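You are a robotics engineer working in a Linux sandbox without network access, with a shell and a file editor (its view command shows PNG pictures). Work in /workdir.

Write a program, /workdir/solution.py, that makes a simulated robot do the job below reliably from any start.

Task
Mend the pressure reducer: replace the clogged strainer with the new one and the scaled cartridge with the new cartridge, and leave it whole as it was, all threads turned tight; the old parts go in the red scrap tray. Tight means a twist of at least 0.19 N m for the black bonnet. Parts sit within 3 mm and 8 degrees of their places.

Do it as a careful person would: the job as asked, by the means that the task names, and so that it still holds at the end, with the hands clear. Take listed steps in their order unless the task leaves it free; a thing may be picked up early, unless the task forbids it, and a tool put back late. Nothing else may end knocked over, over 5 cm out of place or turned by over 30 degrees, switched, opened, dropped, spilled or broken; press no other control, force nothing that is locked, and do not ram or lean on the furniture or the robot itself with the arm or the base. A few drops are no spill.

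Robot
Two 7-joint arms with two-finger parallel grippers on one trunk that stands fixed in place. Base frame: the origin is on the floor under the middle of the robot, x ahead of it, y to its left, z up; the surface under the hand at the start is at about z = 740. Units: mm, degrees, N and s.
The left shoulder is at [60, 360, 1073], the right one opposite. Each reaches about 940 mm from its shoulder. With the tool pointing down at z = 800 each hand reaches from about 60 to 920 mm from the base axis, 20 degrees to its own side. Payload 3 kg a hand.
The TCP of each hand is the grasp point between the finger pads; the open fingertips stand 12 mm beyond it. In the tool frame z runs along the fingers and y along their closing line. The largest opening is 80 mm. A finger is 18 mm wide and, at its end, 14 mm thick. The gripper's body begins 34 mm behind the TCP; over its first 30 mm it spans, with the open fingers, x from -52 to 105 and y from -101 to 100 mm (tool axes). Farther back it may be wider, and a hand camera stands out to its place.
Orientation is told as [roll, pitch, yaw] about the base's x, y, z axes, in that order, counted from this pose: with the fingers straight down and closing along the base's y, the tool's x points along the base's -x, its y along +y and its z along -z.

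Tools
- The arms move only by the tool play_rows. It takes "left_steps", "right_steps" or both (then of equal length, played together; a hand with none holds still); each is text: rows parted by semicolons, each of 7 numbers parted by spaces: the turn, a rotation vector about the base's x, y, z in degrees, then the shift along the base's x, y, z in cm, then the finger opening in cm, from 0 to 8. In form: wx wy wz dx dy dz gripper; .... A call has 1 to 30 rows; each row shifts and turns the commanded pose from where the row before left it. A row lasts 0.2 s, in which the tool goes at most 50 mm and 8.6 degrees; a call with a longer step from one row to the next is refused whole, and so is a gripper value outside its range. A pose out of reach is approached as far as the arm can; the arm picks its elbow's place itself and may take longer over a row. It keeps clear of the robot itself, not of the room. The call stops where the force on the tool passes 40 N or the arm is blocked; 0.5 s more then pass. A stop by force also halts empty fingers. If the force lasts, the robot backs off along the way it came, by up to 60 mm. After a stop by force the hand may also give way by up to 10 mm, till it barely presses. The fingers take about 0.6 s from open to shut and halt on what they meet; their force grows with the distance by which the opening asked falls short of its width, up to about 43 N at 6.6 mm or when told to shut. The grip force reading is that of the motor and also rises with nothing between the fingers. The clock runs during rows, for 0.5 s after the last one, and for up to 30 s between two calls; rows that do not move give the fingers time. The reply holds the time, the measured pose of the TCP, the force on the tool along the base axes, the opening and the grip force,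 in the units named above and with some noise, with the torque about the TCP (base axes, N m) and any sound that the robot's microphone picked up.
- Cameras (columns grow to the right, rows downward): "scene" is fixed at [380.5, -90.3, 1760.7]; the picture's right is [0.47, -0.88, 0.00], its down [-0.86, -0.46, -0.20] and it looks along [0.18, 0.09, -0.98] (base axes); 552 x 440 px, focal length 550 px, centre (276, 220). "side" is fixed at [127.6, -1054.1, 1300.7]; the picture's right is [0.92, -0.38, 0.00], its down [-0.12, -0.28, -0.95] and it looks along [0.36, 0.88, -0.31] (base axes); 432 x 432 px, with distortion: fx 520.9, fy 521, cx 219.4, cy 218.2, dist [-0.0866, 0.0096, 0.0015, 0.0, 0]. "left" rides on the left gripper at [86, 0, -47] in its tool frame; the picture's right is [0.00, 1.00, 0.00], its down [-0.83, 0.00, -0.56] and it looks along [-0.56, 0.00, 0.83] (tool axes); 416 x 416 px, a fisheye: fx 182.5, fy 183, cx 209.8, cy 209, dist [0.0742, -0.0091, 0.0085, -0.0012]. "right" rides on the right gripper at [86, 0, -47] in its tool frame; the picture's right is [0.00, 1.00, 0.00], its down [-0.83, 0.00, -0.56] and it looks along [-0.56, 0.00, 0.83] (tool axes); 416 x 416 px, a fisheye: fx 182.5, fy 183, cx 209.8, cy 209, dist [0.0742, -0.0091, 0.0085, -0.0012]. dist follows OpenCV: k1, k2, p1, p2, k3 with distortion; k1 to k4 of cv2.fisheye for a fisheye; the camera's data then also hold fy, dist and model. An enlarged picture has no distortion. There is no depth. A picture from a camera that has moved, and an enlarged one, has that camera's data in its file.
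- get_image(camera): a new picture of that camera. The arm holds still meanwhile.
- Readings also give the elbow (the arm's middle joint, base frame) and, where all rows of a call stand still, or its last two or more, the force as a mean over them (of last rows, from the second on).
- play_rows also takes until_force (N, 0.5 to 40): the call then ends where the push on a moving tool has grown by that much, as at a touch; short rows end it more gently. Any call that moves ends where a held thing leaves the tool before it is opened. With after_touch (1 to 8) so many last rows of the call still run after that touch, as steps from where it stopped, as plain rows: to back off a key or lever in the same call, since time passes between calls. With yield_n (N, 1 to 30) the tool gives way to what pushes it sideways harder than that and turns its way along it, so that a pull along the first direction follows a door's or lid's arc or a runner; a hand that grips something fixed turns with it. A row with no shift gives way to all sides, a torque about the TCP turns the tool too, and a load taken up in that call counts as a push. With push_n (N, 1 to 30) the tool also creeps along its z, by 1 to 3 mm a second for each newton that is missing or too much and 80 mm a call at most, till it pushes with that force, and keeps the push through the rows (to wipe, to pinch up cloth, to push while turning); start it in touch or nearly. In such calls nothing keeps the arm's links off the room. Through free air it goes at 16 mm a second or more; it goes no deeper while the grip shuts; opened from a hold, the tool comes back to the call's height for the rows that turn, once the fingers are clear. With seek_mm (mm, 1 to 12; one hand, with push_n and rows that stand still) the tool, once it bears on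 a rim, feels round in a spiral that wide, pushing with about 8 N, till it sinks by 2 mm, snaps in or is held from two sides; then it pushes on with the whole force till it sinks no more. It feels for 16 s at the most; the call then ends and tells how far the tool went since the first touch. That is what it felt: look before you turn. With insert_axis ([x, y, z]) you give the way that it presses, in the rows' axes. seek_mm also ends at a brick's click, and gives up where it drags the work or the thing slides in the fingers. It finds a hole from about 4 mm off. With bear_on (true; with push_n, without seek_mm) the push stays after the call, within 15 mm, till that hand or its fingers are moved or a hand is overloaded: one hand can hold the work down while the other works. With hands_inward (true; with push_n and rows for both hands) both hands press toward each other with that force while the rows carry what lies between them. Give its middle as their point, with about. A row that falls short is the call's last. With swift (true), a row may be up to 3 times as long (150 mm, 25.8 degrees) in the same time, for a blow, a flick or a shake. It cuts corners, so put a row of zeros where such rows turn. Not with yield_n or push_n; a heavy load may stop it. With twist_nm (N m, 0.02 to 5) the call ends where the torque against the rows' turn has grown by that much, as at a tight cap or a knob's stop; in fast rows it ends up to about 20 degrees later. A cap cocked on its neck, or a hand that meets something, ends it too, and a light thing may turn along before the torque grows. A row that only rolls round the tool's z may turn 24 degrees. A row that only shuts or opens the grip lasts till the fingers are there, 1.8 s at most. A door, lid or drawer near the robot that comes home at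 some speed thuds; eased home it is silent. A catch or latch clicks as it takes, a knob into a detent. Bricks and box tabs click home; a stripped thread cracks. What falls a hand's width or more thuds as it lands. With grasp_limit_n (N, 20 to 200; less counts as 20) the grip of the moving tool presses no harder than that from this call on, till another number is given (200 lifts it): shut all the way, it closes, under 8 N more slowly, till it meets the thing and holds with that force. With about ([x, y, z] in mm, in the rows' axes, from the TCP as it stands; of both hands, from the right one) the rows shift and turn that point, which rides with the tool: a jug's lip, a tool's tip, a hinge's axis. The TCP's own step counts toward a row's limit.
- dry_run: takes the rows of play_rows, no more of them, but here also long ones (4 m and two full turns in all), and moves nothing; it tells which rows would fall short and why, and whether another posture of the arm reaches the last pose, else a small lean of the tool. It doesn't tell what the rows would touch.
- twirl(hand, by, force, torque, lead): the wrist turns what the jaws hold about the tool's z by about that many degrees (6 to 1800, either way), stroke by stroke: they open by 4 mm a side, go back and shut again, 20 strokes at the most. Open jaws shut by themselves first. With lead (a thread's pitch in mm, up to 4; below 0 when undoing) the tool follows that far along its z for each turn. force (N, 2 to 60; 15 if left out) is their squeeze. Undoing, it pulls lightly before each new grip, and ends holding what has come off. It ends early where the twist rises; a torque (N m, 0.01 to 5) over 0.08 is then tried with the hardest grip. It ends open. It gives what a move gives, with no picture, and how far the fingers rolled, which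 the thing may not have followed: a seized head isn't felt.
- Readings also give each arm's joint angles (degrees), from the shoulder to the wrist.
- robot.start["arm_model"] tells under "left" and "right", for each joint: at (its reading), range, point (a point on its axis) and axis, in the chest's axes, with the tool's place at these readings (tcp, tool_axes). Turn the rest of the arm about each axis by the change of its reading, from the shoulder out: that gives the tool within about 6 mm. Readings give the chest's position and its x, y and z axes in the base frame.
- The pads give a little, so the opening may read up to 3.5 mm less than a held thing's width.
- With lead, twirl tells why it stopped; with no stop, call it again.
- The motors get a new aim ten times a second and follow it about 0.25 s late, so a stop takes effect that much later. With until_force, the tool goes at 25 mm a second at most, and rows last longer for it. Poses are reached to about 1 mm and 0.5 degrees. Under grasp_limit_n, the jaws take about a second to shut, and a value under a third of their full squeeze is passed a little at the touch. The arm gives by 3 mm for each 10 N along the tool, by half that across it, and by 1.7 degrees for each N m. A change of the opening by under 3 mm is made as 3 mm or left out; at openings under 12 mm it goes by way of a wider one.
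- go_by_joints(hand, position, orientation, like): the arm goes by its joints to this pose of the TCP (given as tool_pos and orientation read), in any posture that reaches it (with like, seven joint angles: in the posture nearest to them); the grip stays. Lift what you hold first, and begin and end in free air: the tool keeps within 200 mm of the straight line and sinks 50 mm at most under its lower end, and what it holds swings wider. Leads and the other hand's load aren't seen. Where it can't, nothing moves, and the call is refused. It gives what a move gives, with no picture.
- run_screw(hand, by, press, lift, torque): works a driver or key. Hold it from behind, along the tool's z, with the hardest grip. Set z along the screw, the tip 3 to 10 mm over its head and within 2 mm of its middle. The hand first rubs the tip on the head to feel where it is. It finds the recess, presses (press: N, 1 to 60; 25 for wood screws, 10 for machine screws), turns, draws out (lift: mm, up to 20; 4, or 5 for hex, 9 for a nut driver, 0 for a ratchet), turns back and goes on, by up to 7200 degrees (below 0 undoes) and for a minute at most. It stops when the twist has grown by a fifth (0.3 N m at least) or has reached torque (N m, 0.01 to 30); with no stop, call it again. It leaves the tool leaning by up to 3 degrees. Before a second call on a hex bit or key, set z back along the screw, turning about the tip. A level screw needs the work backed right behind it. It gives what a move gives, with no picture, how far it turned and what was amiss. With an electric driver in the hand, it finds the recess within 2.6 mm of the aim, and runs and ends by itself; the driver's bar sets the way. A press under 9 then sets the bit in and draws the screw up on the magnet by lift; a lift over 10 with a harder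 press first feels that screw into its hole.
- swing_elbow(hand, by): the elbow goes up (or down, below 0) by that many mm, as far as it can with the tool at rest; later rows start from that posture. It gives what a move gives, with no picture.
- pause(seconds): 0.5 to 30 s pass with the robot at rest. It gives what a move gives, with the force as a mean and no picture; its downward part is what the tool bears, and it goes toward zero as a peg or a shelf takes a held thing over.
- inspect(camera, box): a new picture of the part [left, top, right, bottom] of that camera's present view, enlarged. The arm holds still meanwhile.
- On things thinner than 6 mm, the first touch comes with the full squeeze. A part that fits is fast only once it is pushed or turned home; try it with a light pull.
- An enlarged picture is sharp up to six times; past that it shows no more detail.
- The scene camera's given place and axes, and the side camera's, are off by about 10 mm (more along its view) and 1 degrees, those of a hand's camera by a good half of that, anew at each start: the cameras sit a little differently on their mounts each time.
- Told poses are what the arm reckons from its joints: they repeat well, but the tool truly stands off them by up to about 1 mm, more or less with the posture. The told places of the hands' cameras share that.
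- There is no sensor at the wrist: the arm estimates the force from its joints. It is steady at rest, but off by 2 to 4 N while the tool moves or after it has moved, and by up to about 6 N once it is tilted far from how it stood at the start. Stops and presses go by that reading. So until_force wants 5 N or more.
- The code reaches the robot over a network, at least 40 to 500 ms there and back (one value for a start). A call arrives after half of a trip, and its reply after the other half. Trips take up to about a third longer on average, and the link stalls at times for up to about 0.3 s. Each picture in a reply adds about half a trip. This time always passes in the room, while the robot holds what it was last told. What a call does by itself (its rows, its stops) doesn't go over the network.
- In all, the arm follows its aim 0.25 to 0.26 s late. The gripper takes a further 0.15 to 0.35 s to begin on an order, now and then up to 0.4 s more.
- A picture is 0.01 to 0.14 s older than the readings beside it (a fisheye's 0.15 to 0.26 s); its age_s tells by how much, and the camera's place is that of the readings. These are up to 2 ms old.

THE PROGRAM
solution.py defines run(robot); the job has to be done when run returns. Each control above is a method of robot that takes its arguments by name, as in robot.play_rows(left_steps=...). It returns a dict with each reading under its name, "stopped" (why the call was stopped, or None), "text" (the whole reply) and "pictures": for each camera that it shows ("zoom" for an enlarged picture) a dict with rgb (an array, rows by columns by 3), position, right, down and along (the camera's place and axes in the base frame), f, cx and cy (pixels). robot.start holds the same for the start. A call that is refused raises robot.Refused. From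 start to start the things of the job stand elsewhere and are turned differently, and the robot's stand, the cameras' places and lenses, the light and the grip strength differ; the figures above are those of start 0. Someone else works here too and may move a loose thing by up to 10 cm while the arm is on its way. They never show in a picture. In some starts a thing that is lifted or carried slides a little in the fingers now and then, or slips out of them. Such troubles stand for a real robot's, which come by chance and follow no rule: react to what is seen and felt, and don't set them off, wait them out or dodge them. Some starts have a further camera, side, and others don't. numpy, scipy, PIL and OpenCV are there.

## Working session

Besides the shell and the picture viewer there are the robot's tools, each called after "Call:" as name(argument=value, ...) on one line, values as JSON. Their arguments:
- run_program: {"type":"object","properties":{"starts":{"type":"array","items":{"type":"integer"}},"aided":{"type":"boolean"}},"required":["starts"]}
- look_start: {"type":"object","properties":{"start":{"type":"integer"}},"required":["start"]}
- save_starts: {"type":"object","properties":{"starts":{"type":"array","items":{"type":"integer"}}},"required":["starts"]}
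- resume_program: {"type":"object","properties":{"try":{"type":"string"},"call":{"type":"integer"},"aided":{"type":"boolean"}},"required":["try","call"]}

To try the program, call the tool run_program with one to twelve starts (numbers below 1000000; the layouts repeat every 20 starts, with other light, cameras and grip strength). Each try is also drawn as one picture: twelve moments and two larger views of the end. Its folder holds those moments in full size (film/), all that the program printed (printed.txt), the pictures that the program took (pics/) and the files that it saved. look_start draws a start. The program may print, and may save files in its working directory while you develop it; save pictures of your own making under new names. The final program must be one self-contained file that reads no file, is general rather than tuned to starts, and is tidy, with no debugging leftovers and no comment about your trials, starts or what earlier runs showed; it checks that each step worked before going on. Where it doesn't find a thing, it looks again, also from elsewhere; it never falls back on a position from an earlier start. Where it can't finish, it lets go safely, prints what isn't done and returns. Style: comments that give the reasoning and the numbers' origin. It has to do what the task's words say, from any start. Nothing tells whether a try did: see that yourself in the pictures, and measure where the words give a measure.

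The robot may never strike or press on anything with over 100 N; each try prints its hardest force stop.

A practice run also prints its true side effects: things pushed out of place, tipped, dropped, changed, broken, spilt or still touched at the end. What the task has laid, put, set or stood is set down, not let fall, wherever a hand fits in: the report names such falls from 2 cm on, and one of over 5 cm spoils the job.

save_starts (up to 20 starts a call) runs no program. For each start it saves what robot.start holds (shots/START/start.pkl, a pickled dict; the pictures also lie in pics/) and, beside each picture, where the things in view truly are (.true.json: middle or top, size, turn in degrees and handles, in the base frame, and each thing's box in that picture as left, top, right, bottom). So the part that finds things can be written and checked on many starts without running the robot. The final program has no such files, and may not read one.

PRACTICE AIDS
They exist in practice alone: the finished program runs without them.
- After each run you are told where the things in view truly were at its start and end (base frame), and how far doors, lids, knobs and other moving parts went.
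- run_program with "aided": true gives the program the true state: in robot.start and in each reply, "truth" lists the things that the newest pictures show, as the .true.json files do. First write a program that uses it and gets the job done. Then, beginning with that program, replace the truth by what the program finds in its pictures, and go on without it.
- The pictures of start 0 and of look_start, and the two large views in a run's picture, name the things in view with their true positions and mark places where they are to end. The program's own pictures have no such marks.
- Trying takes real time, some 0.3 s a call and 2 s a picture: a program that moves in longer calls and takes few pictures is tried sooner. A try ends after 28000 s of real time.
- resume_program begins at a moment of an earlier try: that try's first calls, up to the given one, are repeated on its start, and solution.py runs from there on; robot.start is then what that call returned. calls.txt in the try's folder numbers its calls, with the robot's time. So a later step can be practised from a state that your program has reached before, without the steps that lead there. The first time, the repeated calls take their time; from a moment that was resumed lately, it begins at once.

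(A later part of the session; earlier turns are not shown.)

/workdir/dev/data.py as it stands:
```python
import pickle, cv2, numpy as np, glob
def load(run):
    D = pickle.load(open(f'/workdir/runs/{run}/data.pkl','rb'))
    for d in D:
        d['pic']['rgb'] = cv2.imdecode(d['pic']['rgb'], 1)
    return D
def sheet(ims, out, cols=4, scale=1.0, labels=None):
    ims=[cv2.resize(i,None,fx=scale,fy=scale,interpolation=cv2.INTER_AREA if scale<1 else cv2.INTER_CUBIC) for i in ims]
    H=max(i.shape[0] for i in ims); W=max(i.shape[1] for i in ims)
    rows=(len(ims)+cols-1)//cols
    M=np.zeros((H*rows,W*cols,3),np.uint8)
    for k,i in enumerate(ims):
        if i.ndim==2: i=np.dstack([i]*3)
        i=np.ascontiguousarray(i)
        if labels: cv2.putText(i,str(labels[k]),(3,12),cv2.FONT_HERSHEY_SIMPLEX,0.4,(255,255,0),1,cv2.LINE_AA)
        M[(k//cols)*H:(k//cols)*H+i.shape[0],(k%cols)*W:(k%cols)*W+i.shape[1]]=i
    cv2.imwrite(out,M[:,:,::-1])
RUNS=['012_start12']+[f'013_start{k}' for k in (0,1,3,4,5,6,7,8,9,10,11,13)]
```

View /workdir/runs/016_start17/film.png

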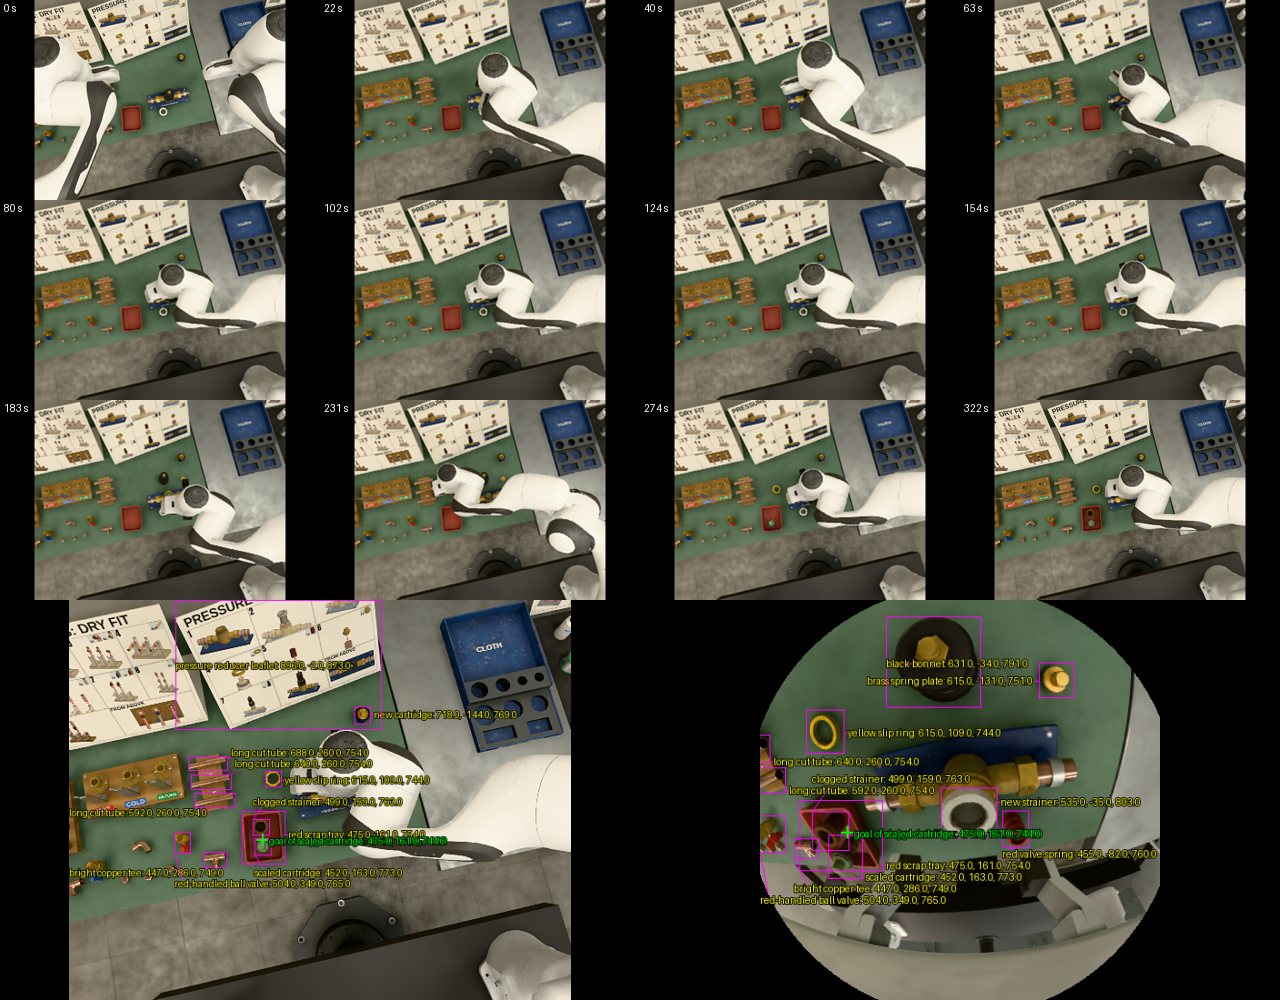

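```bash
cd /workdir/dev; cat > maps.py <<'E'
import sys,pickle,numpy as np,cv2
from data import sheet
ims=[];lab=[]
for r in sys.argv[1:]:
    b=pickle.load(open(f'/workdir/runs/{r}/bench.pkl','rb'))
    h=b['heights']-b['centre'][2]
    im=cv2.applyColorMap(np.clip(h*2,0,255).astype(np.uint8),cv2.COLORMAP_TURBO)[:,:,::-1].copy()
    im[b['bare']&(h<=0)]=(40,140,40)
    ims.append(im[::-1,::-1].copy()); lab.append(r)
sheet(ims,'/tmp/a.png',4,1.7,lab)
E
python maps.py 016_start{0,3,4,5,6,7,8,9,10,15,16,17}; grep -v "travel" ../runs/016_start16/log.txt | tail -42 | cut -c1-190
```

```text
 576.5 FIND OLD CARTRIDGE [627.5 -21.3 820.9] [ -0.4   0.  -40.2] 37.8
 576.5     fit #178 old cartridge sc 0.01 foot [ 763.6 -342.9  738.1] tilt 0.4 shift [ 5.   2.7 -0.3] err [ 254.8 -408.8   -5.4] 0
 576.5     fit #179 old cartridge sc 0.01 foot [ 773.6 -360.   738.1] tilt 0.7 shift [ 3.3  1.4 -0.3] err [ 265.  -426.1   -5.4] 0
 576.5     fit #180 old cartridge sc 0.05 foot [ 733.7 -371.2  733.6] tilt 0.3 shift [ 2.9  2.3 -4.8] err [ 224.6 -437.3   -9.9] 0
 584.9     fit #182 old cartridge sc 0.0 foot [ 907.8 -473.3  744.2] tilt 0.1 shift [5.1 0.2 5.8] err [ 398.8 -539.3    0.7] 0
 584.9     fit #183 old cartridge sc 0.0 foot [ 922.4 -480.1  736.2] tilt 0.2 shift [-0.4  1.4 -2.2] err [ 413.3 -546.2   -7.3] 0
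 588.6     fit #185 old cartridge sc 0.06 foot [ 338.4 -324.1  738.1] tilt 0.6 shift [-0.3  1.7 -0.3] err [-170.5 -389.8   -5.4] 0
 588.6     fit #186 old cartridge sc 0.15 foot [308.7 -47.2 743.7] tilt 3.0 shift [-5.4 -0.2  5.3] err [-199.7 -111.8    0.2] 0
 588.6     fit #187 old cartridge sc 0.11 foot [ 323.9 -153.1  738.8] tilt 0.8 shift [ 1.6 -3.5  0.4] err [-184.7 -219.1   -4.7] 0
 593.5     fit #189 old cartridge sc 0.14 foot [ 378.  -254.8  736.2] tilt 0.3 shift [ 3.3  2.9 -2.2] err [-131.  -320.7   -7.3] 0
 593.5     fit #190 old cartridge sc 0.15 foot [ 358.9 -160.3  735. ] tilt 0.6 shift [ 0.3 -7.1 -3.4] err [-150.  -226.6   -8.5] 0
 593.5     fit #191 old cartridge sc 0.09 foot [ 922.6 -386.8  737.2] tilt 0.3 shift [-0.3  2.7 -1.2] err [ 413.4 -452.9   -6.3] 0
 599.4     fit #193 old cartridge sc 0.1 foot [374.   67.1 738. ] tilt 0.6 shift [ 3.3  0.9 -0.4] err [-134.9    1.4   -5.5] 0
 599.4     fit #194 old cartridge sc 0.13 foot [372.7 -45.8 739. ] tilt 0.2 shift [ 1.9 -0.2  0.6] err [-136.3 -111.8   -4.5] 0
 599.4     fit #195 old cartridge sc 0.45 foot [507.9  66.6 741.1] tilt 0.3 shift [1.3 0.2 2.7] err [-1.   0.6 -2.4] 0
 599.4 PRINT spring: something has been moved
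 599.4 RECOVER NONE [ 593.9   17.3 1037.8] [-0.4  0.3 -0.3] 37.8
 608.1 PICK SPRING [ 594.2   16.6 1068.4] [-0.3  0.2 -0.3] 57.8
 612.9     fit #197 old cartridge sc 0.17 foot [508.1  67.3 742.3] tilt 0.3 shift [0.2 0.8 1.2] err [-0.8  1.4 -1.2] 0
 612.9 FIND OLD CARTRIDGE [628.8 -21.4 821. ] [  0.1  -0.3 -39.8] 37.8
 612.9     fit #199 old cartridge sc 0.09 foot [ 833.3 -310.1  737.4] tilt 1.7 shift [-0.6 -0.5 -1. ] err [ 325.1 -376.    -6.1] 0
 612.9     fit #200 old cartridge sc 0.03 foot [ 772.6 -350.9  741.5] tilt 0.2 shift [5.9 2.8 3.1] err [ 263.7 -416.7   -2. ] 0
 612.9     fit #201 old cartridge sc 0.05 foot [ 747.2 -383.3  738. ] tilt 0.4 shift [ 4.6  2.1 -0.4] err [ 238.3 -449.5   -5.5] 0
 621.4     fit #203 old cartridge sc 0.0 foot [ 909.4 -382.4  734.2] tilt 0.9 shift [-1.1  3.6 -4.2] err [ 400.6 -447.9   -9.3] 0
 621.4     fit #204 old cartridge sc 0.0 foot [ 895.  -375.1  742.1] tilt 1.0 shift [4.5 2.9 3.7] err [ 386.3 -440.7   -1.4] 0
 621.4     fit #205 old cartridge sc 0.0 foot [ 909.6 -475.6  739.5] tilt 0.3 shift [2.9 2.1 1.1] err [ 400.6 -541.4   -4. ] 0
 625.8     fit #207 old cartridge sc 0.15 foot [316.9 -56.6 735.4] tilt 0.9 shift [ 1.9 -7.5 -3. ] err [-192.4 -123.    -8.1] 0
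 625.8     fit #208 old cartridge sc 0.05 foot [ 335.4 -328.   739.6] tilt 0.7 shift [ 0.3 -2.5  1.2] err [-174.  -394.    -3.9] 0
 625.8     fit #209 old cartridge sc 0.11 foot [ 328.6 -156.6  737.7] tilt 0.3 shift [ 5.8 -3.  -0.7] err [-180.5 -222.5   -5.8] 0
 630.7     fit #211 old cartridge sc 0.14 foot [ 378.6 -256.1  736. ] tilt 0.5 shift [ 4.   5.8 -2.4] err [-130.3 -321.8   -7.5] 0
 630.7     fit #212 old cartridge sc 0.45 foot [509.1  67.6 740.9] tilt 0.4 shift [ 2.3 -3.   2.5] err [-0.   1.5 -2.6] 0
 630.7 PRINT spring: something has been moved
 630.7 RECOVER NONE [ 595.1 -284.8 1038.9] [ 0.1 -0.1  0.2] 37.8
 638.5 PRINT Not done: the spring keeps giving trouble
 638.5 END bonnet [632.0, -135.0, 791.0] 0
 638.5 END spring [629.0, -23.0, 760.0] 0
 638.5 END spring plate [455.0, -71.0, 751.0] 0
 638.5 END slip ring [536.0, -135.0, 833.0] 0
 638.5 END old cartridge [509.0, 66.0, 773.0] 0
 638.5 END old strainer [466.0, 43.0, 763.0] 0
 638.5 END new strainer [535.0, -135.0, 803.0] 0
 638.5 END new cartridge [536.0, -135.0, 818.0] 0
```

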